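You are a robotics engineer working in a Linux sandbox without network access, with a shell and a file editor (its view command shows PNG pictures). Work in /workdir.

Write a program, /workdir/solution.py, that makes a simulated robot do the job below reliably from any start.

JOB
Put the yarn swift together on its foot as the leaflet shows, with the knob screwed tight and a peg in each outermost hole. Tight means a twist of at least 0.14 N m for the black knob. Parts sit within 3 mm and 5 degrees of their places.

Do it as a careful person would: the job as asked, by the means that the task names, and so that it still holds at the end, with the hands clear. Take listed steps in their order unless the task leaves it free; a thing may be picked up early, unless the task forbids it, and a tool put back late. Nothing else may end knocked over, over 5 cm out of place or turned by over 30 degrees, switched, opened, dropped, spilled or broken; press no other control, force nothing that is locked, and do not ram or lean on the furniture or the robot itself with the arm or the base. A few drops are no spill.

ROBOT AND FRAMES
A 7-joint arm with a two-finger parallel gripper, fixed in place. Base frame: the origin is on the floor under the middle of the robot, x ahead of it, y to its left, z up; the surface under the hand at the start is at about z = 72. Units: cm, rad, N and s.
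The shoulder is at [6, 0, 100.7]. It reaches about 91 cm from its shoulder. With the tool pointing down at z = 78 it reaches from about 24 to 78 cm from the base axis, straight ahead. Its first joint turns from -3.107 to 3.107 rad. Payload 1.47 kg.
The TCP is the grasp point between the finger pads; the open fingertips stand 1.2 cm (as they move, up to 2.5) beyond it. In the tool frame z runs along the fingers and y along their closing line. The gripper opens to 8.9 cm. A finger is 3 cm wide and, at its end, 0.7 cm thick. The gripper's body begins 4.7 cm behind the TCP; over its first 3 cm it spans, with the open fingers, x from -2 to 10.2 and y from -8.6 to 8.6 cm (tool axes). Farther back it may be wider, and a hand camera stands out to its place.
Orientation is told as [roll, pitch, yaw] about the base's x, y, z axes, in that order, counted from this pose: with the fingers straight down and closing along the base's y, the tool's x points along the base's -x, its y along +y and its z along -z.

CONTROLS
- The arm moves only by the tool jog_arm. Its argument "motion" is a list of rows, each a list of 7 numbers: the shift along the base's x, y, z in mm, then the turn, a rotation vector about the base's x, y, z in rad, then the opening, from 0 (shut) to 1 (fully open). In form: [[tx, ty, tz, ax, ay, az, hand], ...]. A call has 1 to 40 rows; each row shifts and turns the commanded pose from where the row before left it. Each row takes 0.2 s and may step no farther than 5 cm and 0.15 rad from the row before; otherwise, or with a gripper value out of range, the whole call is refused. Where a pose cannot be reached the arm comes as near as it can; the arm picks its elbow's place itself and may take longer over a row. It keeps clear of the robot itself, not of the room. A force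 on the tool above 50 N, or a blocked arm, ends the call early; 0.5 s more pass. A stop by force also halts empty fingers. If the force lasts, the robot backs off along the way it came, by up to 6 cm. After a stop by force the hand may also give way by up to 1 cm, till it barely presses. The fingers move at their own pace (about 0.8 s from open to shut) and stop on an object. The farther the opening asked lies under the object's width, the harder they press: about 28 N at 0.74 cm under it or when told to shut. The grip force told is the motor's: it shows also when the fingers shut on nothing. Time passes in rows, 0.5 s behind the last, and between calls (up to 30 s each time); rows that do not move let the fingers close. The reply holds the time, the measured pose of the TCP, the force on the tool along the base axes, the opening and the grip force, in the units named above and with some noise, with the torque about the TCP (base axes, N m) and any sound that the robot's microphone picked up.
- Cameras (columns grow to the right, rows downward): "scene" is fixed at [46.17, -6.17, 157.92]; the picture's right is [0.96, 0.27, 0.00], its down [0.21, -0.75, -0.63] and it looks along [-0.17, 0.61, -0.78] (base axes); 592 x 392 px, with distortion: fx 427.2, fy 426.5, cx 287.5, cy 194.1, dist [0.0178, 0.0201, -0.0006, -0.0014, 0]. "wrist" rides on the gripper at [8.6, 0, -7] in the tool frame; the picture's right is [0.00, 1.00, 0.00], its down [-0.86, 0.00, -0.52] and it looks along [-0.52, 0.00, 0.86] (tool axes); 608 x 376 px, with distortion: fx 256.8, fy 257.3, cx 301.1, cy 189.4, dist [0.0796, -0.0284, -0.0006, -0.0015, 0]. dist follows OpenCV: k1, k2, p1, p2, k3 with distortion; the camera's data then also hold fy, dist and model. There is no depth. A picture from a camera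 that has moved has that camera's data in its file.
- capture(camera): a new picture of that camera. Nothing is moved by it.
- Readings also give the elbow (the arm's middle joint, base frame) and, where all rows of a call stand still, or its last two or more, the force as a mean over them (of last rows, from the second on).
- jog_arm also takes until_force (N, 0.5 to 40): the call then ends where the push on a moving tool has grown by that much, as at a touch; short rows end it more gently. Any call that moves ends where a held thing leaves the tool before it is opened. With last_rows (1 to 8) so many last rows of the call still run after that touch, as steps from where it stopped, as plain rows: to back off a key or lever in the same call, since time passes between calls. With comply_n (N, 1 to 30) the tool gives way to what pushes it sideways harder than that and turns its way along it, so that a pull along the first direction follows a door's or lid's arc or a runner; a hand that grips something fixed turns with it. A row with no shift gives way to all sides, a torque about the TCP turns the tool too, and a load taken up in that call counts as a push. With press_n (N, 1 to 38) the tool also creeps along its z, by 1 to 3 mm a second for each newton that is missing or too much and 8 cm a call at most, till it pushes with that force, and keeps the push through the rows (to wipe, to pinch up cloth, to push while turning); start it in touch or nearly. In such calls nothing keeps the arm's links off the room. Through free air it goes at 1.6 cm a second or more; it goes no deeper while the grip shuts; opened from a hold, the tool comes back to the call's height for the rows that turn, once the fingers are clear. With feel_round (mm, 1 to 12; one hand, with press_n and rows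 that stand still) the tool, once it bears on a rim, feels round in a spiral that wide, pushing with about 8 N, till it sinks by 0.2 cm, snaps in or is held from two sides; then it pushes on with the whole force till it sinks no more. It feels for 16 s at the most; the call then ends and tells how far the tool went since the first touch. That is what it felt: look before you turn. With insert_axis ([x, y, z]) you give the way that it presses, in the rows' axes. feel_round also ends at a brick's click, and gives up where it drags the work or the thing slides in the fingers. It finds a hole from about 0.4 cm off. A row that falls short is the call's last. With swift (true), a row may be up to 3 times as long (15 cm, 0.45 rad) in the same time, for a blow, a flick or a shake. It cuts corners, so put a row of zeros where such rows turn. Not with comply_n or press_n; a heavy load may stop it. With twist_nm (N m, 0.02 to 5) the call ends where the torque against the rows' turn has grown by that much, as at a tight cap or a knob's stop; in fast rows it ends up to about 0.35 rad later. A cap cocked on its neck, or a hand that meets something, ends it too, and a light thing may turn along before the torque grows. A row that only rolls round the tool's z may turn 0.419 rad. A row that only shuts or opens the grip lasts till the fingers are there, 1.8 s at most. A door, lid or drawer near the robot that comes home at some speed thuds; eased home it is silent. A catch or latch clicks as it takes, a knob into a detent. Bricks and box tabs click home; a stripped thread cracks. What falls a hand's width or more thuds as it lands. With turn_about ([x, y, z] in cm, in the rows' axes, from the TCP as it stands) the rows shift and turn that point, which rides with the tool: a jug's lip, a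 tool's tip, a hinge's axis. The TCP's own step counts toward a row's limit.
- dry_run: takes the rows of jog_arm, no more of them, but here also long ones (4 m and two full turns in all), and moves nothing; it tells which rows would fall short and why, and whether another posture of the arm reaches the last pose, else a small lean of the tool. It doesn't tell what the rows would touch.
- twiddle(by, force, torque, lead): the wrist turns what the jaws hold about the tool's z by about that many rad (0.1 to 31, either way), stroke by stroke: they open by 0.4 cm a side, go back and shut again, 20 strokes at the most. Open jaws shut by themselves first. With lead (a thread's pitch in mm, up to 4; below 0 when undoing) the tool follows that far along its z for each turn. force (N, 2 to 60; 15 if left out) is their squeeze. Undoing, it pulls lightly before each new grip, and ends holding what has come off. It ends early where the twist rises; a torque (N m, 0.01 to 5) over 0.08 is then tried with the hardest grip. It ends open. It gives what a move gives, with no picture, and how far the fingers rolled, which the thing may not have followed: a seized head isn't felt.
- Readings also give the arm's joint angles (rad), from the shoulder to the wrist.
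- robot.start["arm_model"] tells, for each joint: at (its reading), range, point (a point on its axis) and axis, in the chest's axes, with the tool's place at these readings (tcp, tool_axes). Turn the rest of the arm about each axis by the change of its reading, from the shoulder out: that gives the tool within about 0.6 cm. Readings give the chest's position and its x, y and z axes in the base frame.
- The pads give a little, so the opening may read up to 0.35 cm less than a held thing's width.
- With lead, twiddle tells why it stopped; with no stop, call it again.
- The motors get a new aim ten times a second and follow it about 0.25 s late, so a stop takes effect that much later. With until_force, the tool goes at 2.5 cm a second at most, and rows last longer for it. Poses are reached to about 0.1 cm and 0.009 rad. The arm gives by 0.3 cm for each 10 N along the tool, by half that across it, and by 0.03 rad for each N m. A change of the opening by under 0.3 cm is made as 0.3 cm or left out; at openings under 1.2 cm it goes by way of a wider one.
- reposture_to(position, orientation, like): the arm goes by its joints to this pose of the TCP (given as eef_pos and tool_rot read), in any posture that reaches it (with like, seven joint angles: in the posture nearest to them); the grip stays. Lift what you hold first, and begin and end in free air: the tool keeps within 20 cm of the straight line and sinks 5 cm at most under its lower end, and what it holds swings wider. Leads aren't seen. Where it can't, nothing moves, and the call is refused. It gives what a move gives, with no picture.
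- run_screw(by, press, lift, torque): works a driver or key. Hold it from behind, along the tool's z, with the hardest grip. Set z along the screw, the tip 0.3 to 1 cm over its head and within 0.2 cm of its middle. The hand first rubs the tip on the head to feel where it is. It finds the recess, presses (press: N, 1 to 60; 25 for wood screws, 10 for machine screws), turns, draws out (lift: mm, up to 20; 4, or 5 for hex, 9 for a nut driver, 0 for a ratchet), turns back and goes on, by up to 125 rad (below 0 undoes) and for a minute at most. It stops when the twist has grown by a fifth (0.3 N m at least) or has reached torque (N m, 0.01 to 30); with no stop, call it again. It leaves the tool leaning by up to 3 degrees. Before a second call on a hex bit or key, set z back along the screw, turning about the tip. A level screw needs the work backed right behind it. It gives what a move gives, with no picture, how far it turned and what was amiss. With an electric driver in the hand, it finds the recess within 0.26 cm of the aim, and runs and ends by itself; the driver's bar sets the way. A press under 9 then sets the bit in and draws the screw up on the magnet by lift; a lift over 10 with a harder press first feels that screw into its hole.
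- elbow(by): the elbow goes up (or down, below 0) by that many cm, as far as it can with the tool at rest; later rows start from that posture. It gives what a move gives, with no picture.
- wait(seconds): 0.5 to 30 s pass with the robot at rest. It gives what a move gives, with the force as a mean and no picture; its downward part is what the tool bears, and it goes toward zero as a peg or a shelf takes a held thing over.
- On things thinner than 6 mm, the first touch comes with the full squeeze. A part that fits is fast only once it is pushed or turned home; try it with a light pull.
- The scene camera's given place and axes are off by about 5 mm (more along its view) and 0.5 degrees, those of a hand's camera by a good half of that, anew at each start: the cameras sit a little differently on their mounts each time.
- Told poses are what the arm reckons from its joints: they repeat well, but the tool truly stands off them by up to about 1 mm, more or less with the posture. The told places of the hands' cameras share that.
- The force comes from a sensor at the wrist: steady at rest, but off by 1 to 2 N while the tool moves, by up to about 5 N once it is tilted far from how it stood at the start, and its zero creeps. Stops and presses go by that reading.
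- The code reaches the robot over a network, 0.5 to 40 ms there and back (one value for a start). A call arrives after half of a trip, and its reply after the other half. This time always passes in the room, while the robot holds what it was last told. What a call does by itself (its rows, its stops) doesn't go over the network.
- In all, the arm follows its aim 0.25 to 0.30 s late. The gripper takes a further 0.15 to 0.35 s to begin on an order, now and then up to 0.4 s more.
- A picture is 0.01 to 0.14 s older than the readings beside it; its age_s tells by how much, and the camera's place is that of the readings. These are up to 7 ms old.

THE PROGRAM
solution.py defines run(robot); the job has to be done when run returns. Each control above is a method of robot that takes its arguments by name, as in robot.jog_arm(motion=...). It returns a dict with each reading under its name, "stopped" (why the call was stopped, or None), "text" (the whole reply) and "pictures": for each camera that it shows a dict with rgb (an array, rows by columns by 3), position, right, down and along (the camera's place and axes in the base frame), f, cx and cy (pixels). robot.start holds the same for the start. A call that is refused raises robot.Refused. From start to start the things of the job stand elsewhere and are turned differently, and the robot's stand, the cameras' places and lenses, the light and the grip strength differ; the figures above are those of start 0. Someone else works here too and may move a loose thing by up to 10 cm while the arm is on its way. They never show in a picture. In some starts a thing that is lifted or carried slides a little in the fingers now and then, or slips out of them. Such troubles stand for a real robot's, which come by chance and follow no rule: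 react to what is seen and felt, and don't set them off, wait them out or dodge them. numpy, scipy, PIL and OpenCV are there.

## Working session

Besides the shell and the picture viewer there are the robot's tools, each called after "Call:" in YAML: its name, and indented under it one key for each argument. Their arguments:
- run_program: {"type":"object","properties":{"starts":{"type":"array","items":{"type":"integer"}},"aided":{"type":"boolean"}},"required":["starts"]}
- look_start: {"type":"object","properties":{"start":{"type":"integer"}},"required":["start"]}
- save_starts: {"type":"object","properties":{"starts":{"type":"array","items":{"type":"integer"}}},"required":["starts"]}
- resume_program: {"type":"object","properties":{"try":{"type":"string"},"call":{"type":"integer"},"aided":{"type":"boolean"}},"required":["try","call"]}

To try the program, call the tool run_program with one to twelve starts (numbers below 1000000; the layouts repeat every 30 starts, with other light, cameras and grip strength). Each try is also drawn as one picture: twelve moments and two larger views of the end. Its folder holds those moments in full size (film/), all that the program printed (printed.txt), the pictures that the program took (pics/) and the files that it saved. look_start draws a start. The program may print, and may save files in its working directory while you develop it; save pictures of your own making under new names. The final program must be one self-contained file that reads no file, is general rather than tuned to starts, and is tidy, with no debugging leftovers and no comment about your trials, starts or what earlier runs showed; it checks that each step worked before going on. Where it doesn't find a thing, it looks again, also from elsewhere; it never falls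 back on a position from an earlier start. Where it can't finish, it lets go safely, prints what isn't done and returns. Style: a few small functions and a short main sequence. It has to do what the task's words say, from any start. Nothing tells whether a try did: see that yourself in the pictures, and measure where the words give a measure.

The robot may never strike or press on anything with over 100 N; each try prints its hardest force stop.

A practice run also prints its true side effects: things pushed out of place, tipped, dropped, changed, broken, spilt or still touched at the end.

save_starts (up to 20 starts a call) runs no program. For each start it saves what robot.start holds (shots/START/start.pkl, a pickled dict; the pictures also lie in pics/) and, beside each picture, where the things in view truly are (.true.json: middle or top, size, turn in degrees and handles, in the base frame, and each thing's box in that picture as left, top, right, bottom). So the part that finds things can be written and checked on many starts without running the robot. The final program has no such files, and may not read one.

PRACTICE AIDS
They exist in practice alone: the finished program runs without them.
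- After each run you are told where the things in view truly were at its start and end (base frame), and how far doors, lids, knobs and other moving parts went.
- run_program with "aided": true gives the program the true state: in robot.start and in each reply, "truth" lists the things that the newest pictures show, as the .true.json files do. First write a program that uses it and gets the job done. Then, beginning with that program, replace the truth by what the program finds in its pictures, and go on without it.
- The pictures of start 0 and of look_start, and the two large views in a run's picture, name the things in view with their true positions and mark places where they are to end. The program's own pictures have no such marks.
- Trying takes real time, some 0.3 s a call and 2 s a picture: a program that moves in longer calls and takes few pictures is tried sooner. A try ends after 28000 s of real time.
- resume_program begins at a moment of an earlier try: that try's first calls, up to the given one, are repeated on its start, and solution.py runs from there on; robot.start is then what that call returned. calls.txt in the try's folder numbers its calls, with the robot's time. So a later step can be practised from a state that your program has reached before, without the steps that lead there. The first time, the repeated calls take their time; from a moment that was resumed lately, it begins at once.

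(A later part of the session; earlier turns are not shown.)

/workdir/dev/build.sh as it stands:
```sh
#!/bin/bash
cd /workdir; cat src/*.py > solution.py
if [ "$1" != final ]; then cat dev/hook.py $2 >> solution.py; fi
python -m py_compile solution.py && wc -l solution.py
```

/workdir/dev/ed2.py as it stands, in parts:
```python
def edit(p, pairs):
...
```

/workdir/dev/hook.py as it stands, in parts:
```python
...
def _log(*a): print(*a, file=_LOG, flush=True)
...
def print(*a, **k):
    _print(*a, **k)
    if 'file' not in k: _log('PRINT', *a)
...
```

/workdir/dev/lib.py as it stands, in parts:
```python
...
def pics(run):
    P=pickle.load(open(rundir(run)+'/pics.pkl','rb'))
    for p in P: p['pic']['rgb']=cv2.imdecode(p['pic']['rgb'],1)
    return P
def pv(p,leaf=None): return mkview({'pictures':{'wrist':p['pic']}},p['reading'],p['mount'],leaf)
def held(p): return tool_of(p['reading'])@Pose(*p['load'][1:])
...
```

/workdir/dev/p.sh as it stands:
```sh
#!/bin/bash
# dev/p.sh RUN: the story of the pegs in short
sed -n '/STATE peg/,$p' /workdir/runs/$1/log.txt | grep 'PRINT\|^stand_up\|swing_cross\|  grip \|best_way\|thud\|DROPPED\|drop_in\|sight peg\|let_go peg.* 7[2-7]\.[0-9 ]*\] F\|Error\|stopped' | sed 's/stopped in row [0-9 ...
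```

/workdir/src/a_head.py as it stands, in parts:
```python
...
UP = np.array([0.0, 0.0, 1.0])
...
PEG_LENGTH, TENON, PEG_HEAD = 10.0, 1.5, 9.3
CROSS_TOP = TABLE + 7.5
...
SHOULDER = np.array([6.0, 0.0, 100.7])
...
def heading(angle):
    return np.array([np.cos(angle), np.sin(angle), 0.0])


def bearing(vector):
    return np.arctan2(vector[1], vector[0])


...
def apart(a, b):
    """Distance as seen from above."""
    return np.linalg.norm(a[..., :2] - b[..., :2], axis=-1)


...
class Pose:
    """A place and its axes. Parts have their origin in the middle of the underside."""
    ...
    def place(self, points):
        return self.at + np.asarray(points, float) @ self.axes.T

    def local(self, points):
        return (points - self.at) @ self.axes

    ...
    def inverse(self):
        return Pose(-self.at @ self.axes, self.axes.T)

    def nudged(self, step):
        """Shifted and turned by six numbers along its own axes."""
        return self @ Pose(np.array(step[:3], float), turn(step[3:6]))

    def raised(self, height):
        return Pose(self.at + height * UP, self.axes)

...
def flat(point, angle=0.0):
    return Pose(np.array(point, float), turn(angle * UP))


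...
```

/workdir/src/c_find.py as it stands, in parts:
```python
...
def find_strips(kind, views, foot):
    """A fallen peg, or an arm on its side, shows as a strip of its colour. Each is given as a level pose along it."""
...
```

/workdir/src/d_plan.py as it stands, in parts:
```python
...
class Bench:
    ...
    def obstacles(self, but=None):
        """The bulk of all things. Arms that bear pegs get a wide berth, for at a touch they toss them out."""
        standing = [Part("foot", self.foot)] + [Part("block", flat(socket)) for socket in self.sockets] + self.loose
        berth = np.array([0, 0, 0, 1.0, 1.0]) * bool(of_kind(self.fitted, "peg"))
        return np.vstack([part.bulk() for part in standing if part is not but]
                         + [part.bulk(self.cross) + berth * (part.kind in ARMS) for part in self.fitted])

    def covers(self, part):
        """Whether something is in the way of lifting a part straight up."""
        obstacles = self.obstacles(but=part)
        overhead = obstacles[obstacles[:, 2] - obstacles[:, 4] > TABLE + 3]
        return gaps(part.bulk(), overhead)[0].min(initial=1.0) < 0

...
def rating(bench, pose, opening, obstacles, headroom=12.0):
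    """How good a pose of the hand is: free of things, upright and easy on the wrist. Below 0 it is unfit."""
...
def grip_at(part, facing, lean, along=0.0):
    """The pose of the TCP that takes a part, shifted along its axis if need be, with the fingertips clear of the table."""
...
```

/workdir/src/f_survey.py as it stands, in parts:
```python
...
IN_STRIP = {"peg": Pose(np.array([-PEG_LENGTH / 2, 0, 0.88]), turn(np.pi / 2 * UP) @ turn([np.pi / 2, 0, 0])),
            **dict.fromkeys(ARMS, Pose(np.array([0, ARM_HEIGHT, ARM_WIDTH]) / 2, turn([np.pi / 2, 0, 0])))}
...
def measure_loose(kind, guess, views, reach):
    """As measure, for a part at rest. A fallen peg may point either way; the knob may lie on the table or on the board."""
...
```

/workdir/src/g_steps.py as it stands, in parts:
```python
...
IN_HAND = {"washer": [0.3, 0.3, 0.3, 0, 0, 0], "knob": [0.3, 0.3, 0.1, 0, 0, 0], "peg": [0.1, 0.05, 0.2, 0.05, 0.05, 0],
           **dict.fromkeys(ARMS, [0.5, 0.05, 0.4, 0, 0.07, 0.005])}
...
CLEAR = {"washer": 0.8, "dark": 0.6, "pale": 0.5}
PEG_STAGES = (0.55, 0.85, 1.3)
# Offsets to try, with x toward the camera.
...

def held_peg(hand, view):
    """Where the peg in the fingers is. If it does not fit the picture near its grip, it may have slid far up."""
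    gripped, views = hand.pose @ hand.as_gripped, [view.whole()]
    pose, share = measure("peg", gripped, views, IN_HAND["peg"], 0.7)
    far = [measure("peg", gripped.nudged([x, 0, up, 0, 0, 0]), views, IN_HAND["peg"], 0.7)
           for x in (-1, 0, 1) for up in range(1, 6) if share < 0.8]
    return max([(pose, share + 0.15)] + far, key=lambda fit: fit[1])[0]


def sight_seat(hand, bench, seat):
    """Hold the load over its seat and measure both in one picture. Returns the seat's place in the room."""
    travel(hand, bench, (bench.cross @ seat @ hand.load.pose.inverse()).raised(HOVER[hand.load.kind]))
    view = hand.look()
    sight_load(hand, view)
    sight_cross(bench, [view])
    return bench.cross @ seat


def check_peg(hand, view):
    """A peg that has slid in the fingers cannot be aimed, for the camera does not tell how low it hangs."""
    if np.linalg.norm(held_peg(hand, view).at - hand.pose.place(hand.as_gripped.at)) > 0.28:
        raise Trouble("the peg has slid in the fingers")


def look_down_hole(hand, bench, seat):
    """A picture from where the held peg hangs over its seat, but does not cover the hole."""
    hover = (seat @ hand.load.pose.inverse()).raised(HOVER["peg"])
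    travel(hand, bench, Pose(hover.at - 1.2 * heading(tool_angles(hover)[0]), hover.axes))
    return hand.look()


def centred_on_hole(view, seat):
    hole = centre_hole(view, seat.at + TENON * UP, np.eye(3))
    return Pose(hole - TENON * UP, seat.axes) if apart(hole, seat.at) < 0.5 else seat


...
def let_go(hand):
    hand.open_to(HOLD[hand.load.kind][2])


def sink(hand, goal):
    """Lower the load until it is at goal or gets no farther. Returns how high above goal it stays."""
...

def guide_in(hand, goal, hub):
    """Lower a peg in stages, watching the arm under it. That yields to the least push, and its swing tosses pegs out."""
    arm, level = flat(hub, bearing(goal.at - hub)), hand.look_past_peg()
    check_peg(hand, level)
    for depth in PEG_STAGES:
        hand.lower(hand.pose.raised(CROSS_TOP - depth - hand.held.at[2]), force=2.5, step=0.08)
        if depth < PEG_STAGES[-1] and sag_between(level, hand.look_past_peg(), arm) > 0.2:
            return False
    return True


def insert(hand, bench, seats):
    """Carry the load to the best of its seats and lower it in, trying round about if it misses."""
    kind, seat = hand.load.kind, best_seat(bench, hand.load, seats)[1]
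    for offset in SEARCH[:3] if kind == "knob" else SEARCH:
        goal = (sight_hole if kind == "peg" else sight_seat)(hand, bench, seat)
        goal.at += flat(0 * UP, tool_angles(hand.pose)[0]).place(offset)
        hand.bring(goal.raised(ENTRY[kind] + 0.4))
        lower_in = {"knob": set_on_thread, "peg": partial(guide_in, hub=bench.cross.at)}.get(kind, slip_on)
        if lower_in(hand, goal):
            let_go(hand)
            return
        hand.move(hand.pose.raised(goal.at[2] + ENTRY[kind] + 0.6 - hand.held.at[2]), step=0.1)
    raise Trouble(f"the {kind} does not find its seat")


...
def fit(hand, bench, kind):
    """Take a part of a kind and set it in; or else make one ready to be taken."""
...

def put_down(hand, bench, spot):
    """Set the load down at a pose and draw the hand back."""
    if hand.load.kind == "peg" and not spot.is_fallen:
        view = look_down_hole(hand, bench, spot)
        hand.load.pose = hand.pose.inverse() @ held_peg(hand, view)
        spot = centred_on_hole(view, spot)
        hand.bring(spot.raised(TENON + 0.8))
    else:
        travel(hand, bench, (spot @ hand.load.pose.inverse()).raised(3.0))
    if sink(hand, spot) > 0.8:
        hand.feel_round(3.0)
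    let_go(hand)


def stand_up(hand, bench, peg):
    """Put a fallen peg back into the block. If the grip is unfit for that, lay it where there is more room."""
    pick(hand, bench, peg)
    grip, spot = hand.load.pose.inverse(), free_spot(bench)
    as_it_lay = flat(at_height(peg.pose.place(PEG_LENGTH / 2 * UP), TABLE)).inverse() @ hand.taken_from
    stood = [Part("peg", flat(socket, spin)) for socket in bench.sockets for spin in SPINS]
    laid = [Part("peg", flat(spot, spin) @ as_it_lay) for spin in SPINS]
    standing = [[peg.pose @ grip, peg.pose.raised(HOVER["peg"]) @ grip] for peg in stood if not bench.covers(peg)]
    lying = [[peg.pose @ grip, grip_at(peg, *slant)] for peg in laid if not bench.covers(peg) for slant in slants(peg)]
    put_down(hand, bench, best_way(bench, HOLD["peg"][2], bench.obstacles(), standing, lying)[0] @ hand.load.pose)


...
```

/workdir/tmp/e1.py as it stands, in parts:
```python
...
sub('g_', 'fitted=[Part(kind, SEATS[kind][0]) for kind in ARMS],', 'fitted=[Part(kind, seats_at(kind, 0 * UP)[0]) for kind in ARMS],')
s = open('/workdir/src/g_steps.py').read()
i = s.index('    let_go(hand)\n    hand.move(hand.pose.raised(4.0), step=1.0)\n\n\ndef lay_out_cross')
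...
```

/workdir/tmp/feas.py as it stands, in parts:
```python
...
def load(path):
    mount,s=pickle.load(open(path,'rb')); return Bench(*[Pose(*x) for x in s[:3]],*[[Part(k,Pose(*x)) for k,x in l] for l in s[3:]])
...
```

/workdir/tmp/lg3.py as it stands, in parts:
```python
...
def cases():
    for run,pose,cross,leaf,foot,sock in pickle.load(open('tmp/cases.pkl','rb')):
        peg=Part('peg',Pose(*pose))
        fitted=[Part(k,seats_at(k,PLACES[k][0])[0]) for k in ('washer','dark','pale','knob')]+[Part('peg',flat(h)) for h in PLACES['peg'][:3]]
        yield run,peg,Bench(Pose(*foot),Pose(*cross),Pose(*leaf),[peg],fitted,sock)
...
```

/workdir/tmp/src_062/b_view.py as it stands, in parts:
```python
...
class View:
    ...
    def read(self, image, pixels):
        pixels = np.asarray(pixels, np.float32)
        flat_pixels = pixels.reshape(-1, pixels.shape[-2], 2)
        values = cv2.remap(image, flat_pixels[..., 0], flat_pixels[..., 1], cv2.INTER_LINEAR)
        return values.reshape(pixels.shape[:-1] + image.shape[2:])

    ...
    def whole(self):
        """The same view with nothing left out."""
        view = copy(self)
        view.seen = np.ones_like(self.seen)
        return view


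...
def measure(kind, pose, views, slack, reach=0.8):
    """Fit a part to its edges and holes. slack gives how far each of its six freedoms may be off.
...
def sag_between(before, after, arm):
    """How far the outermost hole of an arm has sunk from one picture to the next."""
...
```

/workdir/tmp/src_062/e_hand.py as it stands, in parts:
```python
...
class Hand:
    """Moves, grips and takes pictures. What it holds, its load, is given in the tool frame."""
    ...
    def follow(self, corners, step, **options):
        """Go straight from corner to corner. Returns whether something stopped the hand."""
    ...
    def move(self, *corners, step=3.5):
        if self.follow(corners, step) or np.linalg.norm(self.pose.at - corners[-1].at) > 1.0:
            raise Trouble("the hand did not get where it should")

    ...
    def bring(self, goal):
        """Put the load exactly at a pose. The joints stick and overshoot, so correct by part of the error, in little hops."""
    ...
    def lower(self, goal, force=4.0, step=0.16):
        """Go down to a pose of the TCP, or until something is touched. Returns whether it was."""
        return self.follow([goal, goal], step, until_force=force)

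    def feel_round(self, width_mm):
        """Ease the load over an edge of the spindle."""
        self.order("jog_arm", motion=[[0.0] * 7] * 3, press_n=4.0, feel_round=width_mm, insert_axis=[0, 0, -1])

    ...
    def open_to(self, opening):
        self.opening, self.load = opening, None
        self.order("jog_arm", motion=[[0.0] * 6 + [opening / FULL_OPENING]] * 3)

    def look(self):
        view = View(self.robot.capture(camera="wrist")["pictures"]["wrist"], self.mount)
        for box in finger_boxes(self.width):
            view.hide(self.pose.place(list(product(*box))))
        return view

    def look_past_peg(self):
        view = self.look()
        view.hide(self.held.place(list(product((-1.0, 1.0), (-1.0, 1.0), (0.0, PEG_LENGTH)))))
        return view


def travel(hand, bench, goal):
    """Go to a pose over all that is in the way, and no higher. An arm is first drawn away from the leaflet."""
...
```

```bash
cd /workdir
n=$(grep -n 'PRINT the peg has slid' runs/070_start217/log.txt | head -1 | cut -d: -f1); sed -n "$((n-26)),$((n+32))p" runs/070_start217/log.txt | sed 's/  */ /g; s/ang [-0-9.]* //; s/views 1 //' | cut -c1-150
```

```text
survey peg
 [163] pic 44 [17.49, 48.83, 105.92] [0.0, 0.002, -0.81]
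 [165] pic 45 [33.59, 40.94, 105.97] [-0.002, 0.121, -2.372]
 [167] pic 46 [44.53, 22.15, 105.99] [0.003, -0.003, 2.337]
 find_cross [128.]
 measure foot [34.24 37.22 72. ] tilt 0.0 moved [ 0.02 -0.05 0. ] share 0.55 views 3 
 measure cross [34.28 37.21 77.7 ] tilt 0.0 moved [ 0.04 -0.01 0. ] share 0.79 views 3 | err [-0.02 0.11 0. ] truetilt 0
 measure peg [24.44 50. 77.94] tilt 0.1 moved [ 0.03 -0.06 -0.06] share 0.04 views 3 | err [-22.75 3.11 -0.06] truetilt 0
 is_seated False peg
 measure peg [21.84 27.32 78.26] tilt 0.6 moved [ 0.4 -0.02 0.26] share 0.08 views 3 | err [-27.21 -2.48 5.76] truetilt 0
 is_seated False peg
 measure peg [44.28 24.13 78.56] tilt 0.2 moved [ 0.14 -0.22 0.56] share 0.14 views 3 | err [-4.72 -5.65 6.06] truetilt 0
 is_seated False peg
 measure peg [47.16 47.06 78.01] tilt 0.1 moved [ 0.03 -0.02 0.01] share 0.94 views 3 | err [-0.04 0.16 0.01] truetilt 0
 is_seated True peg
 sight peg [49.01 29.94 72.5 ] [0.01 0.14 0. ] ; [54.32 29.09 72.5 ] [0.02 0.09 0. ] ; [51.23 26.86 72.5 ] [0.03 0.16 0. ] ;
pick peg
 [169] pic 47 [50.77, 35.14, 92.64] [0.002, 0.005, -2.623]
 [171] pic 48 [57.79, 23.05, 92.66] [-0.005, 0.0, -2.611]
 measure peg [54.34 29.03 72.5 ] tilt 0.0 moved [ 0.03 -0.06 0. ] share 0.91 views 2 | err [0.04 0.03 0. ] truetilt 0
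 [173] pic 49 [54.35, 29.04, 87.03] [0.007, -0.002, -2.621]
 measure peg [54.33 29.03 72.5 ] tilt 0.0 moved [-0.01 -0. 0. ] share 0.89 | err [0.03 0.03 0. ] truetilt 0
 [174] jog_arm t=551.5 [54.41, 28.99, 82.57] F [0.1, 0.0, -0.1] w 2.83 
insert
 [178] pic 50 [22.07, 26.4, 92.0] [-0.001, 0.002, -0.913]
 measure peg [21.69 25.96 82.22] tilt 3.6 moved [-0.39 -0.42 0.29] share 0.99 | err [0.02 0.06 0.01] truetilt 4
PRINT the peg has slid in the fingers; looking again
put_down
 [180] pic 51 [53.39, 28.41, 86.56] [-0.002, 0.0, -2.621]
 measure peg [53.09 28.28 76.34] tilt 2.0 moved [-0.25 -0.13 -0.15] share 0.57 | err [ 0.15 -0.06 -0.66] truetilt 3
 measure peg [54.37 29.15 77.41] tilt 1.6 moved [ 0.15 0.24 -0.08] share 0.35 | err [1.2 0.63 0.41] truetilt 3
 measure peg [53.84 28.9 78.59] tilt 2.3 moved [-0.38 -0. 0.1 ] share 0.67 | err [0.93 0.48 1.58] truetilt 3
 measure peg [54.33 29.16 79.45] tilt 1.9 moved [ 0.12 0.26 -0.04] share 0.48 | err [1.18 0.61 2.45] truetilt 3
 measure peg [54.91 29.49 80.46] tilt 5.5 moved [ 0.69 0.6 -0.03] share 0.51 | err [1.47 0.75 3.44] truetilt 3
 measure peg [54.33 28.83 81.5 ] tilt 0.9 moved [ 0.12 -0.07 0.01] share 0.42 | err [1.17 0.46 4.5 ] truetilt 3
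 measure peg [53.44 28.56 77.29] tilt 0.9 moved [ 0.09 0.15 -0.2 ] share 0.49 | err [0.31 0.08 0.29] truetilt 3
 measure peg [53.62 28.7 78.1 ] tilt 2.0 moved [ 0.28 0.29 -0.39] share 0.47 | err [0.43 0.15 1.09] truetilt 3
 measure peg [54.21 29.04 79.53] tilt 6.4 moved [0.86 0.64 0.04] share 0.36 | err [0.67 0.29 2.5 ] truetilt 3
 measure peg [53.52 28.54 80.43] tilt 1.2 moved [ 0.17 0.13 -0.06] share 0.28 | err [0.35 0.05 3.42] truetilt 3
 measure peg [53.44 28.44 81.49] tilt 0.5 moved [0.09 0.04 0. ] share 0.31 | err [0.3 0.01 4.49] truetilt 3
 measure peg [52.94 28.4 77.43] tilt 4.0 moved [ 0.46 0.5 -0.06] share 0.46 | err [-0.39 -0.26 0.42] truetilt 3
 measure peg [52.84 28.19 78.43] tilt 2.7 moved [ 0.36 0.29 -0.06] share 0.31 | err [-0.44 -0.35 1.42] truetilt 3
 measure peg [52.46 27.97 79.42] tilt 0.6 moved [-0.02 0.06 -0.07] share 0.35 | err [-0.61 -0.47 2.42] truetilt 3
 measure peg [52.6 28. 80.5] tilt 0.8 moved [0.12 0.1 0.01] share 0.32 | err [-0.56 -0.44 3.5 ] truetilt 3
 measure peg [52.91 28.19 81.45] tilt 3.0 moved [ 0.43 0.29 -0.04] share 0.31 | err [-0.41 -0.35 4.44] truetilt 3
 centred_on_hole [54.3 29.04 72.5 ] shift [-0.05 0.02 0. ] False
 [184] jog_arm t=575.4 [54.35, 29.06, 83.61] F [0.3, 0.0, 0.6] w 1.73 stopped in row 13: TOUCH 
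 [185] jog_arm t=576.5 [54.34, 28.99, 83.61] F [0.2, -0.1, 0.3] w 1.73 stopped in row 3: TOUCH 
 [186] jog_arm t=593.7 [54.39, 28.81, 83.33] F [0.7, 0.5, 3.0] w 1.68 [0.03, -0.22, -0.28]
 let_go peg [54.45 28.92 73.11] F [0.7, 0.5, 3.0]
survey peg
 [190] pic 52 [17.46, 48.85, 105.95] [0.004, 0.002, -0.812]
 [192] pic 53 [33.58, 40.8, 105.98] [-0.002, 0.122, -2.375]
 [194] pic 54 [44.58, 22.19, 106.06] [0.002, -0.004, 2.337]
 find_cross [128.]
 measure foot [34.24 37.22 72. ] tilt 0.0 moved [ 0.01 -0.05 0. ] share 0.56 views 3 
 measure cross [34.27 37.21 77.7 ] tilt 0.0 moved [ 0.04 -0.01 0. ] share 0.79 views 3 | err [-0.03 0.11 0. ] truetilt 0
 measure peg [24.5 50.03 78.12] tilt 0.1 moved [ 0.1 -0.02 0.12] share 0.03 views 3 | err [-22.7 3.14 0.12] truetilt 0
 is_seated False peg
```

```bash
cd /workdir && for s in 210 218; do echo == $s; W=130 dev/p.sh 070_start$s 200 | sed -n '/DROPPED/,$p' | grep -v drop_in | awk 'NR<=14'; done; echo; W=130 dev/p.sh 070_start218 200 | tail -22; echo; W=130 dev/p.sh 070_start211 200 | sed -n '/DROPPED/,$p' | grep -v drop_in | awk 'NR>=4 && NR<=11'
```

```text
== 210
DROPPED 236
PRINT let go on purpose; looking again
 sight peg [46.94 41.7 72.84] [ 0.09 -0.07 -0.04] ;
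 best_way (([43.09, 50.88, 80.57]), ([0.26, 0. , 0. ]))
 swing_cross 119.82270216217185
 sight peg [46.87 41.64 72.8 ] [ 0.06 -0.09 -0.07] ;
stand_up peg
 grip 1.03 lean 0.0 h 1.7
PRINT there is no room for the hand; looking again
 let_go peg [46.84 41.67 72.93] F [0.0, 0.2, -0.4]
 sight peg [46.86 41.65 72.8 ] [ 0.05 -0.08 -0.07] ;
stand_up peg
 grip 1.03 lean 0.0 h 1.7
PRINT there is no room for the hand; looking again
== 218
DROPPED 245
PRINT let go on purpose; looking again
 sight peg [57.78 40.02 73. ] [-0.15 0.04 0.05] ;
stand_up peg
 grip 0.34 lean 0.0 h 1.7
PRINT there is no room for the hand; looking again
 let_go peg [57.89 40.06 72.89] F [1.1, 0.4, 2.3]
 sight peg [58.01 40.45 73.01] [-0.12 0.06 0.07] ;
stand_up peg
 grip 0.36 lean 0.0 h 1.7
PRINT there is no room for the hand; looking again
 let_go peg [58.04 40.44 72.9 ] F [0.3, 0.0, 0.1]
 sight peg [58. 40.47 73. ] [-0.13 0.08 0.05] ;
stand_up peg

stand_up peg
 grip 0.31 lean 0.1 h 1.8
 best_way (([36.84, 30.43, 74.91]), ([ 2.01, 0.1 , -0. ]))
 let_go peg [36.14 31.97 72.93] F [0.7, -0.1, 0.0]
 sight peg [36.01 32.11 73.06] [-0.14 -0.01 0.08] ;
stand_up peg
 grip 0.62 lean 0.6 h 9.7
 best_way (([62.75, 32.25, 82.29]), ([-1.05, -0.97, 0. ]))
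PRINT the hand did not get where it should; looking again
 let_go peg [36.08 32.16 73.01] F [0.8, -0.1, -0.2]
 sight peg [36.18 32.14 72.96] [-0.14 0.1 0.03] ;
stand_up peg
 grip 0.62 lean 0.6 h 9.7
 best_way (([62.79, 32.19, 82.24]), ([-1.05, -0.97, 0. ]))
PRINT the hand did not get where it should; looking again
 let_go peg [36.38 32.04 73.04] F [0.9, 0.2, -0.4]
 sight peg [34.98 31.24 72.97] [-0.18 0.13 0.04] ;
stand_up peg
 grip 0.41 lean 0.8 h 9.9
 best_way (([62.73, 32.29, 82.4 ]), ([-1.05, -0.78, 0. ]))
 let_go peg [61.71 34.27 72.53] F [0.6, 0.0, 0.8]
PRINT Not done: peg (the hand did not get where it should)

stand_up peg
 grip 1.06 lean 0.0 h 1.6
 [243] t=707.1 [50.73, 32.03, 76.44] F [-0.5, 0.2, 0.6] w 2.81 TOUCH 
PRINT the fingers met something at the peg; looking again
 sight peg [51.95 30.52 72.96] [ 0.08 -0.28 -0.18] ;
stand_up peg
 grip 1.06 lean 0.0 h 1.6
 [257] t=741.5 [50.62, 32.0, 76.41] F [-0.2, 0.1, 0.5] w 2.77 TOUCH 
```

```bash
cd /workdir && python - <<'E'
import sys
sys.path.insert(0,'dev'); from ed2 import edit
edit('src/g_steps.py', [
(('def held_peg(','def sight_seat('),'''def held_peg(hand, view):
    """Where the peg in the fingers is. If it does not fit the picture near its grip, it may have slid far."""
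    gripped, views = hand.pose @ hand.as_gripped, [view.whole()]
    pose, share = measure("peg", gripped, views, IN_HAND["peg"], 0.7)
    if share > 0.8:
        return pose
    guesses = [hand.held] + [gripped.nudged([x, 0, up, 0, 0, 0]) for x in (-1, 0, 1) for up in range(1, 6)]
    far = [measure("peg", guess, views, IN_HAND["peg"], 0.7) for guess in guesses]
    return max([(pose, share + 0.15)] + far, key=lambda fit: fit[1])[0]


'''),
('''    if np.linalg.norm(held_peg(hand, view).at - hand.pose.place(hand.as_gripped.at)) > 0.28:
        raise''','''    seen = hand.pose.inverse() @ held_peg(hand, view)
    if np.linalg.norm(seen.at - hand.as_gripped.at) > 0.28:
        hand.load.pose = seen
        raise'''),
(('def put_down(','def stand_up('),'''def put_in_block(hand, bench, socket):
    for _ in range(3):
        view = look_down_hole(hand, bench, socket)
        hand.load.pose = hand.pose.inverse() @ held_peg(hand, view)
        hole = centred_on_hole(view, socket)
        hand.bring(hole.raised(TENON + 0.8))
        if sink(hand, hole) > 0.5:
            hand.feel_round(3.0)
        if hand.held.at[2] < hole.at[2] + 0.5:
            return


def put_down(hand, bench, spot):
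    """Set the load down at a pose."""
    if hand.load.kind == "peg" and not spot.is_fallen:
        put_in_block(hand, bench, spot)
    else:
        travel(hand, bench, (spot @ hand.load.pose.inverse()).raised(3.0))
        sink(hand, spot)
    let_go(hand)


'''),
])
E
grep -c 'slid\|slipped' runs/062_start1{62,63,64,80,81,82}/log.txt; grep -B2 'let_go peg' runs/062_start163/log.txt | grep jog_arm | cut -c1-120
cat > tmp/x.py <<'E'
def _run(robot):
    hand = Hand(robot); hand.opening = 0.0; rng = np.random.default_rng(1)
    hub = np.array(_pk.load(open('/workdir/tmp/st.pkl', 'rb'))[1][1][0])
    G0 = hand.pose.raised(-0.17); out = heading(bearing(G0.at - hub))
    hand.open_to(2.8)
    for i in range(300):
        h, d = [(0.2, 0), (0.2, 0.12), (0.5, 0), (0.5, 0.12), (0.2, -0.12)][i % 5]
        hand.follow([G0], 0.2); hand.open_to(0.0)
        if abs(hand.width - 1.7) > 0.2: _log('LOST', i, hand.width); break
        hand.follow([Pose(G0.at + h * UP + d * out, G0.axes)], 0.1); F = hand.reading['contact_force']; t1 = 'heard' in hand.reading['text']
        hand.open_to(2.8); t2 = 'heard' in hand.reading['text']
        _log('CYC', i, h, d, F, t1, t2)
        if t1 or t2: break
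    hand.look(); _log([(t['name'][:5], t['centre'], t.get('tilt')) for t in _S['truth'] if 'yaw' in t and 'swift' in t['name']])
E
cp runs/062_start163/state_peg.pkl tmp/st.pkl; dev/build.sh dev tmp/x.py
```

```text
runs/062_start162/log.txt:0
runs/062_start163/log.txt:0
runs/062_start164/log.txt:0
runs/062_start180/log.txt:0
runs/062_start181/log.txt:1
runs/062_start182/log.txt:3
  [158] jog_arm t=517.6 [51.89, 41.64, 88.31] F [-0.5, -0.5, -0.4] w 1.72    
  [190] jog_arm t=581.5 [23.81, 25.54, 88.39] F [-0.5, -0.5, 0.0] w 1.72    
  [221] jog_arm t=640.8 [29.87, 47.82, 88.19] F [-0.4, -0.7, 0.0] w 1.69    
  [252] jog_arm t=701.5 [46.12, 19.72, 88.14] F [-0.3, -0.5, 0.0] w 1.72    
1543 solution.py
```

Call:
resume_program:
  try: "062_start163"
  call: 190
  aided: true

```text
start 163: the program ran to its end; ended at 606 s after 16 calls; force stops 0; side effects: none; picture: runs/071_start163/film.png
truly, at the start (base frame, cm): brass washer middle [42.1, 16.8, 73.4], turned -39.0 degrees; dark swift arm middle [24.7, 46.8, 72.9], turned -46.0 degrees; pale swift arm middle [23.4, 57.6, 72.9], turned 148.0 degrees; swift peg middle [54.3, 28.7, 77.5], turned -39.0 degrees; swift peg middle [51.3, 31.1, 77.5], turned -39.0 degrees; swift peg middle [51.9, 25.7, 77.5], turned -39.0 degrees; swift peg middle [48.9, 28.1, 77.5], turned -39.0 degrees; black knob middle [37.3, 45.7, 73.0], turned -128.0 degrees; peg board middle [45.0, 20.3, 73.0], turned -39.0 degrees; leaflet middle [61.0, 47.7, 85.3], turned -46.0 degrees
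truly, at the end (base frame, cm): brass washer middle [37.9, 33.6, 77.5], turned 11.0 degrees; dark swift arm middle [37.8, 33.5, 78.6], turned 38.0 degrees; pale swift arm middle [37.8, 33.5, 78.6], turned 131.0 degrees; swift peg middle [54.3, 28.7, 77.5], turned -39.0 degrees; swift peg middle [51.3, 31.1, 77.5], turned -39.0 degrees; swift peg middle [20.5, 26.2, 72.9], turned -155.0 degrees; swift peg middle [49.2, 44.1, 83.5], turned 13.0 degrees; black knob middle [37.8, 33.6, 80.6], turned -115.0 degrees; peg board middle [45.0, 20.3, 73.0], turned -39.0 degrees; leaflet middle [61.0, 47.7, 85.3], turned -46.0 degrees
```

```bash
cd /workdir && grep -c CYC runs/071_start163/log.txt; tail -9 runs/071_start163/log.txt | cut -c1-250
```

```text
3
CYC 0 0.2 0 [-1.2, -1.0, -0.2] False False
CYC 1 0.2 0.12 [-0.3, -0.5, -0.4] False False
CYC 2 0.5 0 [-0.4, -0.3, -0.2] False False
LOST 3 0.0
  [16] pic 0 [23.83, 25.53, 88.24] [0.002, 0.009, -1.047]
[('dark ', [37.8, 33.5, 78.6], 0), ('pale ', [37.8, 33.5, 78.6], 0), ('swift', [54.3, 28.7, 77.5], 0), ('swift', [51.3, 31.1, 77.5], 0), ('swift', [20.5, 26.2, 72.9], 90), ('swift', [49.2, 44.1, 83.5], 12)]
real 22 cpu 1 calls 16 pics 1
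```

```bash
cd /workdir
cat > tmp/x.py <<'E'
PLAN = [0, 0.1, -0.1, 0.2, -0.2] * 6 + [0.3, -0.3] * 8
def _run(robot):
    hand = Hand(robot); hand.opening = 0.0
    G0 = hand.pose.raised(-0.17)
    hand.open_to(2.8)
    def state():
        hand.look(); return [(t['centre'][2], t.get('tilt'), t['yaw']) for t in _S['truth'] if 'yaw' in t and ('peg' in t['name'] and t['centre'][2] > 78 or 'pale' in t['name'])]
    _log('CYC', state())
    for i, h in enumerate(PLAN):
        hand.follow([G0], 0.2); hand.open_to(0.0); z0 = hand.pose.at[2]
        if abs(hand.width - 1.7) > 0.2: _log('LOST', i, hand.width); break
        hand.follow([hand.pose.raised(h)], 0.08); F = hand.reading['contact_force']; z1 = hand.pose.at[2]
        hand.open_to(2.8); s = state()
        _log('CYC', i, h, round(z1 - z0, 2), [x[2] for x in s], [x[1] for x in s if x[1]] or '')
        if len(s) < 3 or any(x[1] > 3 for x in s): break
E
dev/build.sh dev tmp/x.py
```

```text
1544 solution.py
```

Call:
resume_program:
  try: "062_start163"
  call: 190
  aided: true

```text
start 163: the program ran to its end; ended at 613 s after 27 calls; force stops 0; side effects: none; picture: runs/072_start163/film.png
truly, at the start (base frame, cm): brass washer middle [42.1, 16.8, 73.4], turned -39.0 degrees; dark swift arm middle [24.7, 46.8, 72.9], turned -46.0 degrees; pale swift arm middle [23.4, 57.6, 72.9], turned 148.0 degrees; swift peg middle [54.3, 28.7, 77.5], turned -39.0 degrees; swift peg middle [51.3, 31.1, 77.5], turned -39.0 degrees; swift peg middle [51.9, 25.7, 77.5], turned -39.0 degrees; swift peg middle [48.9, 28.1, 77.5], turned -39.0 degrees; black knob middle [37.3, 45.7, 73.0], turned -128.0 degrees; peg board middle [45.0, 20.3, 73.0], turned -39.0 degrees; leaflet middle [61.0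, 47.7, 85.3], turned -46.0 degrees
truly, at the end (base frame, cm): dark swift arm middle [37.8, 33.6, 78.6], turned 45.0 degrees; pale swift arm middle [37.8, 33.6, 78.6], turned 134.0 degrees; swift peg middle [54.3, 28.7, 77.5], turned -39.0 degrees; swift peg middle [51.3, 31.1, 77.5], turned -39.0 degrees; swift peg middle [26.6, 21.7, 83.7], turned 71.0 degrees; swift peg middle [48.5, 44.9, 83.4], turned 72.0 degrees; black knob middle [37.8, 33.6, 80.6], turned -116.0 degrees; peg board middle [45.0, 20.3, 73.0], turned -39.0 degrees; leaflet middle [61.0, 47.7, 85.3], turned -46.0 degrees
```

```bash
cd /workdir && grep 'CYC\|LOST' runs/072_start163/log.txt | sed 's/CYC //; s/\.0\b//g' | paste - - | cut -c1-150
```

```text
[(78.6, 0, 120), (83, 0, 53), (83, 0, 72)]	0 0 0 [120, 53, 72] 
1 0.1 0 [120, 54, 72] 	2 -0.1 -0.11 [120, 54, 72] 
3 0.2 0.21 [120, 55, 72] 	4 -0.2 -0.23 [134, 71, 72] [10, 12]
```

```bash
cd /workdir && cat > tmp/x.py <<'E'
PLAN = [0.1] * 40 + [0.2] * 40 + [0.3] * 40 + [0.4] * 40
def _run(robot):
    hand = Hand(robot); hand.opening = 0.0
    G0 = hand.pose.raised(-0.17)
    hand.open_to(2.8)
    def state():
        hand.look(); return [(t['centre'][2], t.get('tilt'), t['yaw']) for t in _S['truth'] if 'yaw' in t and ('peg' in t['name'] and t['centre'][2] > 78 or 'pale' in t['name'])]
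    hs = []
    for i, h in enumerate(PLAN):
        hand.follow([G0], 0.2); hand.open_to(0.0); z0 = hand.pose.at[2]
        if abs(hand.width - 1.7) > 0.2: _log('LOST', i, hand.width, hs); break
        hand.follow([hand.pose.raised(h)], 0.08); hs.append(round(float(hand.pose.at[2] - z0), 2))
        hand.open_to(2.8)
        if i % 5 == 4:
            s = state(); _log('CYC', i, hs, [x[2] for x in s], [x[1] for x in s if x[1]] or ''); hs = []
            if len(s) < 3 or any(x[1] > 3 for x in s): break
E
dev/build.sh dev tmp/x.py
```

```text
1545 solution.py
```

Call:
resume_program:
  try: "062_start163"
  call: 190
  aided: true

```text
start 163: the program ran to its end; ended at 1608 s after 673 calls; force stops 0; side effects: none; picture: runs/073_start163/film.png
truly, at the start (base frame, cm): brass washer middle [42.1, 16.8, 73.4], turned -39.0 degrees; dark swift arm middle [24.7, 46.8, 72.9], turned -46.0 degrees; pale swift arm middle [23.4, 57.6, 72.9], turned 148.0 degrees; swift peg middle [54.3, 28.7, 77.5], turned -39.0 degrees; swift peg middle [51.3, 31.1, 77.5], turned -39.0 degrees; swift peg middle [51.9, 25.7, 77.5], turned -39.0 degrees; swift peg middle [48.9, 28.1, 77.5], turned -39.0 degrees; black knob middle [37.3, 45.7, 73.0], turned -128.0 degrees; peg board middle [45.0, 20.3, 73.0], turned -39.0 degrees; leaflet middle [61.0, 47.7, 85.3], turned -46.0 degrees
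truly, at the end (base frame, cm): dark swift arm middle [37.8, 33.6, 78.6], turned 30.0 degrees; pale swift arm middle [37.8, 33.6, 78.6], turned 120.0 degrees; swift peg middle [54.3, 28.7, 77.5], turned -39.0 degrees; swift peg middle [51.3, 31.1, 77.5], turned -39.0 degrees; swift peg middle [23.7, 25.7, 83.0], turned 57.0 degrees; swift peg middle [51.9, 41.6, 83.0], turned 72.0 degrees; black knob middle [37.8, 33.6, 80.6], turned -116.0 degrees; peg board middle [45.0, 20.3, 73.0], turned -39.0 degrees; leaflet middle [61.0, 47.7, 85.3], turned -46.0 degrees
```

```bash
cd /workdir && grep 'CYC\|LOST' runs/073_start163/log.txt | sed 's/CYC //; s/\.0\b//g; s/0\././g; s/,//g' | paste - - | cut -c1-150
```

```text
4 [.1 .09 .11 .09 .09] [120 55 72] 	9 [.09 .09 .06 0 .11] [120 56 72] 
14 [.13 0 .12 .11 .1] [120 57 72] 	19 [.1 .08 .08 .1 .08] [120 57 72] 
24 [.12 .11 .13 0 .09] [120 57 72] 	29 [.09 .09 .1 .1 .1] [120 57 72] 
34 [.08 .08 .08 .08 .09] [120 57 72] 	39 [.07 .09 .06 .11 .1] [120 57 72] 
44 [.18 .16 .28 .21 .22] [120 57 72] 	49 [.19 .17 .21 .18 .17] [120 57 72] 
54 [.26 .24 .18 .16 .18] [120 57 72] 	59 [.18 .26 .19 .29 .19] [120 57 72] 
64 [.2 .17 .22 .19 .23] [120 57 72] 	69 [.19 .22 .21 .19 .18] [120 57 72] 
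74 [.22 .19 .2 .2 .2] [120 57 72] 	79 [.16 .2 .19 .17 .29] [120 57 72] 
84 [.33 .32 .29 .33 .33] [120 57 72] 	89 [.31 .3 .34 .27 .28] [120 57 72] 
94 [.33 .28 .3 .34 .33] [120 57 72] 	99 [.32 .33 .32 .32 .32] [120 57 72] 
104 [.31 .32 .31 .27 .29] [120 57 72] 	109 [.35 .29 .32 .3 .31] [120 57 72] 
114 [.25 .31 .31 .22 .33] [120 57 72] 	119 [.3 .22 .31 .3 .3] [120 57 72] 
124 [.42 .44 .34 .44 .43] [120 57 72] 	129 [.38 .41 .35 .42 .38] [120 57 72] 
134 [.41 .34 .38 .46 .41] [120 57 72] 	139 [.37 .34 .42 .43 .34] [120 57 72] 
144 [.44 .4 .45 .38 .39] [120 57 72] 	149 [.43 .44 .45 .38 .4] [120 57 72] 
154 [.38 .43 .37 .43 .38] [120 57 72] 	159 [.43 .46 .46 .48 .38] [120 57 72] 
```

```bash
cd /workdir
cat > tmp/x.py <<'E'
PLAN = [0.06, -0.06] * 8 + [0.1, -0.1] * 8 + [0.14, -0.14] * 8 + [0.18, -0.18] * 6
def _run(robot):
    hand = Hand(robot); hand.opening = 0.0
    hub = np.array(_pk.load(open('/workdir/tmp/st.pkl', 'rb'))[1][1][0])
    G0 = hand.pose.raised(-0.17); out = heading(bearing(G0.at - hub))
    hand.open_to(2.8)
    def state():
        hand.look(); return [(t['centre'][2], t.get('tilt'), t['yaw']) for t in _S['truth'] if 'yaw' in t and ('peg' in t['name'] and t['centre'][2] > 78 or 'pale' in t['name'])]
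    for i, d in enumerate(PLAN):
        hand.follow([G0.raised(0.4), G0], 0.2); hand.open_to(0.0); p0 = hand.pose.at
        if abs(hand.width - 1.7) > 0.2: _log('LOST', i, hand.width); break
        hand.follow([Pose(hand.pose.at + 0.22 * UP + d * out, hand.pose.axes)], 0.08); m = hand.pose.at - p0; F = np.array(hand.reading['contact_force']); s0 = state()
        hand.open_to(2.8)
        s = state(); _log('CYC', i, d, f'{(p0 - G0.at) @ out:.2f} {m @ out:.2f} {m[2]:.2f} F{F @ out:.1f}', [x[2] for x in s], [x[1] for x in s0 if x[1]] or '', '>', [x[1] for x in s if x[1]] or '')
        if len(s) < 3 or any(x[1] > 3 for x in s): _log('CYC', s0, s); break
E
dev/build.sh dev tmp/x.py
```

```text
1544 solution.py
```

Call:
resume_program:
  try: "062_start163"
  call: 190
  aided: true

```text
start 163: the program ran to its end; ended at 1020 s after 361 calls; force stops 0; side effects: none; picture: runs/074_start163/film.png
truly, at the start (base frame, cm): brass washer middle [42.1, 16.8, 73.4], turned -39.0 degrees; dark swift arm middle [24.7, 46.8, 72.9], turned -46.0 degrees; pale swift arm middle [23.4, 57.6, 72.9], turned 148.0 degrees; swift peg middle [54.3, 28.7, 77.5], turned -39.0 degrees; swift peg middle [51.3, 31.1, 77.5], turned -39.0 degrees; swift peg middle [51.9, 25.7, 77.5], turned -39.0 degrees; swift peg middle [48.9, 28.1, 77.5], turned -39.0 degrees; black knob middle [37.3, 45.7, 73.0], turned -128.0 degrees; peg board middle [45.0, 20.3, 73.0], turned -39.0 degrees; leaflet middle [61.0, 47.7, 85.3], turned -46.0 degrees
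truly, at the end (base frame, cm): dark swift arm middle [37.8, 33.6, 78.6], turned 29.0 degrees; pale swift arm middle [37.8, 33.7, 78.6], turned 119.0 degrees; swift peg middle [54.3, 28.7, 77.5], turned -39.0 degrees; swift peg middle [51.3, 31.1, 77.5], turned -39.0 degrees; swift peg middle [23.7, 25.8, 83.0], turned 57.0 degrees; swift peg middle [52.1, 41.5, 83.0], turned 71.0 degrees; black knob middle [37.8, 33.6, 80.6], turned -116.0 degrees; peg board middle [45.0, 20.3, 73.0], turned -39.0 degrees; leaflet middle [61.0, 47.7, 85.3], turned -46.0 degrees
```

```bash
cd /workdir && grep 'CYC\|LOST' runs/074_start163/log.txt | sed 's/CYC //; s/\.0\b//g; s/0\././g; s/,//g' | tail -24 | paste - - | cut -c1-250
```

```text
36 .14 .02 .13 .21 F.6 [119 57 71] [1] > 	37 -.14 .03 -.17 .24 F1.2 [119 57 71] [1] > 
38 .14 .03 .14 .26 F.3 [119 57 71] [1] > 	39 -.14 -.01 -.16 .31 F.6 [119 57 71] [1] > 
40 .14 -.01 .15 .19 F.5 [119 57 70]  > 	41 -.14 .00 -.14 .23 F.7 [118 57 70] [1] > 
42 .14 .01 .12 .18 F.7 [119 57 71]  > 	43 -.14 -.01 -.14 .23 F.6 [119 57 71] [1] > 
44 .14 .06 .10 .22 F.5 [118 57 70] [1] > 	45 -.14 -.00 -.13 .18 F.5 [119 57 71]  > 
46 .14 .00 .15 .19 F.5 [119 57 71] [1] > 	47 -.14 .02 -.14 .20 F1.3 [119 57 71]  > 
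48 .18 -.02 .16 .18 F.6 [119 57 71]  > 	49 -.18 .00 -.15 .23 F.6 [119 57 71]  > 
50 .18 .05 .15 .27 F.7 [119 57 71] [1] > 	51 -.18 -.01 -.17 .21 F1.5 [119 57 71] [1] > 
52 .18 .08 .17 .19 F.6 [119 57 71] [1] > 	53 -.18 -.05 -.17 .29 F.7 [119 57 71] [1] > 
54 .18 -.02 .12 .19 F.6 [119 57 71]  > 	55 -.18 -.01 -.17 .20 F.6 [119 57 71] [1] > 
56 .18 -.02 .15 .26 F.4 [119 57 71]  > 	57 -.18 .04 -.17 .20 F.8 [119 57 71] [1] > 
58 .18 -.01 .17 .21 F.4 [119 57 71]  > 	59 -.18 .03 -.16 .18 F.5 [119 57 71] [1] > 
```

```bash
cd /workdir
python - <<'E'
import sys
sys.path.insert(0,'dev'); from ed2 import edit
edit('src/g_steps.py', [
('PEG_STAGES = (0.55, 0.85, 1.3)','PEG_STAGES = (0.55, 0.85, 1.25)'),
(('def guide_in(','def insert('),'''def guide_in(hand, goal, hub):
    """Lower a peg in stages, watching the arm under it. That yields to the least push, and tosses pegs out if it springs back."""
    arm, level = flat(hub, bearing(goal.at - hub)), hand.look_past_peg()
    check_peg(hand, level)
    for depth in PEG_STAGES:
        hand.lower(hand.pose.raised(CROSS_TOP - depth - hand.held.at[2]), force=2.5, step=0.08)
        sag = sag_between(level, hand.look_past_peg(), arm)
        if sag > 0.2 and depth < PEG_STAGES[-1]:
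            return False
    if sag > 0.1:
        hand.move(hand.pose.raised(sag), step=0.05)
    return True


'''),
])
E
cat > tmp/mkcases.py <<'E'
import sys,re; sys.path.insert(0,'dev')
from lib import *
old=pickle.load(open('tmp/cases.pkl','rb'))[:15]
for s in (210,211,214,215,216,218,219):
    run=f'runs/070_start{s}'; P=pickle.load(open(run+'/pics.pkl','rb')); st=pickle.load(open(run+'/state_peg.pkl','rb'))[1]
    n=int(re.search(r'DROPPED (\d+)',open(run+'/log.txt').read())[1])
    sock=[x[0] for k,x in st[3] if k=='peg']; seen=[]
    for p in [p for p in P if p['n']>n][:3]:
        for t in p['truth']:
            if t['name']=='swift peg' and t.get('tilt',0)>70 and not any(apart(np.array(t['centre']),c)<1 for c in seen):
                seen.append(np.array(t['centre']))
    Q=[p for p in pics(run) if p['n']>n][:3]; V=[pv(p,Pose(*st[2])) for p in Q]
    for strip in find_strips('peg',V,Pose(*st[0])):
        pose,share=measure_loose('peg',strip@IN_STRIP['peg'],V,0.8)
        if share>0.65: old.append((run,(pose.at,pose.axes),st[1],st[2],st[0],sock)); print(s,pose.place([0,0,5]),share,seen)
pickle.dump(old,open('tmp/cases.pkl','wb'))
E
python tmp/mkcases.py
cat > tmp/lg5.py <<'E'
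import sys; sys.path.insert(0,'tmp')
from lg3 import *
def ends(b,peg,pull):
    th=bearing(peg.pose.axes[:,2]); best=(-9,)
    for d in range(-80,81,10):
        t=replace(b,cross=flat(b.cross.at,b.cross.angle+np.radians(d))); ob=t.obstacles(but=peg); cov=t.covers(peg)
        if cov and not pull: continue
        for along,sg in ((0,1),(-7.6,-1)):
            for f in (0,np.pi):
                for l in (-.4,0,.2,.4,.6,.8):
                    g=grip_at(peg,th+f,l,along); r=rating(t,g,2.8,ob,pull or 12)
                    if cov and r>0: r=min(r,rating(t,Pose(g.at+sg*7*heading(th)+3*UP,g.axes),2.8,ob,pull))
                    best=max(best,(round(float(r)-.001*abs(d),2),d,along,int(f),l,int(cov)))
    return best
for run,peg,b in cases():
    c=peg.pose.place([0,0,5])
    print(run[5:],f"r{apart(c,b.foot.at):.0f} leaf{b.leaflet.local(c)[0]:.0f} sh{apart(c,SHOULDER):.0f} blk{apart(c,np.mean(b.sockets,0)):.0f}",ends(b,peg,0),ends(b,peg,12),ends(b,peg,5))
E
python tmp/lg5.py | sed 's/,//g'
```

```text
210 [43.98 45.73 72.86] 0.7988165680473372 [array([43.9, 45.8, 72.9])]
211 [48.62 34.17 72.92] 0.8787878787878788 [array([48.5, 34.5, 73.1])]
214 [55.69 38.53 72.94] 0.7513812154696132 [array([55.5, 38.2, 74. ])]
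216 [48.61 40.47 72.82] 0.8895348837209303 [array([48.7, 40.4, 72.9])]
218 [53.05 41.64 72.96] 0.8961748633879781 [array([53.2, 41.6, 72.9])]
219 [40.34 32.52 72.94] 0.9513513513513514 [array([40.3, 32.4, 72.9])]
033_start10 r20 leaf-6 sh71 blk8 (-0.17 -60 0 0 0.8 0) (-0.17 -60 0 0 0.8 0) (-0.17 -60 0 0 0.8 0)
033_start2 r16 leaf-32 sh42 blk29 (1.05 20 0 0 0 0) (1.05 20 0 0 0 0) (1.05 20 0 0 0 0)
033_start2 r35 leaf-30 sh59 blk58 (1.07 0 0 0 0 0) (1.07 0 0 0 0 0) (1.07 0 0 0 0 0)
035_start35 r21 leaf-21 sh60 blk9 (1.14 -20 -7.6 0 0 0) (1.14 -20 -7.6 0 0 0) (1.14 -20 -7.6 0 0 0)
035_start35 r17 leaf-3 sh78 blk28 (0.47 10 0 3 0.4 0) (0.47 10 0 3 0.4 0) (0.47 10 0 3 0.4 0)
035_start39 r32 leaf-17 sh65 blk52 (1.18 0 0 3 0 0) (1.18 0 0 3 0 0) (1.18 0 0 3 0 0)
035_start39 r17 leaf-11 sh60 blk35 (1.02 -20 0 0 0 0) (1.03 -10 0 0 0 1) (1.03 -10 0 0 0 1)
035_start39 r14 leaf-32 sh36 blk32 (1.04 -40 -7.6 3 0 0) (1.04 40 -7.6 3 0 1) (1.04 40 -7.6 3 0 1)
040_start38 r17 leaf-18 sh60 blk38 (1.12 -20 0 3 0 0) (1.12 -20 0 3 0 0) (1.12 -20 0 3 0 0)
040_start41 r13 leaf-13 sh60 blk28 (1.03 30 -7.6 3 0 0) (1.03 30 -7.6 3 0 0) (1.03 30 -7.6 3 0 0)
040_start60 r16 leaf-1 sh69 blk21 (-1.83 -10 0 0 0.8 0) (-1.82 0 0 0 0.8 1) (-1.82 0 0 0 0.8 1)
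040_start60 r15 leaf-6 sh68 blk32 (0.64 30 -7.6 0 0.2 0) (0.93 40 -7.6 3 0 1) (0.93 40 -7.6 3 0 1)
040_start60 r19 leaf-36 sh34 blk29 (1.06 10 -7.6 3 0 0) (1.06 10 -7.6 3 0 0) (1.06 10 -7.6 3 0 0)
057_start152 r13 leaf-16 sh58 blk12 (0.96 -40 -7.6 3 0 0) (0.97 30 -7.6 3 0 1) (0.97 30 -7.6 3 0 1)
062_start156 r7 leaf-23 sh46 blk19 (-9) (-0.32 30 0 3 0.8 1) (-0.32 30 0 3 0.8 1)
070_start210 r13 leaf-10 sh59 blk11 (0.62 20 -7.6 3 0 0) (1.03 0 -7.6 3 0 1) (1.03 0 -7.6 3 0 1)
070_start211 r18 leaf-25 sh55 blk14 (1.06 0 -7.6 3 0 0) (1.06 0 -7.6 3 0 0) (1.06 0 -7.6 3 0 0)
070_start214 r18 leaf-7 sh63 blk6 (1.05 -10 0 3 0 0) (1.05 -10 0 3 0 0) (1.05 -10 0 3 0 0)
070_start216 r11 leaf-10 sh59 blk10 (-0.27 0 -7.6 0 0.8 0) (0.92 -20 -7.6 3 0 1) (0.92 -20 -7.6 3 0 1)
070_start218 r12 leaf-10 sh63 blk10 (0.35 0 -7.6 3 0 0) (0.35 0 -7.6 3 0 0) (0.35 0 -7.6 3 0 0)
070_start219 r13 leaf-17 sh47 blk9 (-0.11 0 -7.6 3 0.2 0) (0.28 10 -7.6 3 0.2 1) (0.28 10 -7.6 3 0.2 1)
```

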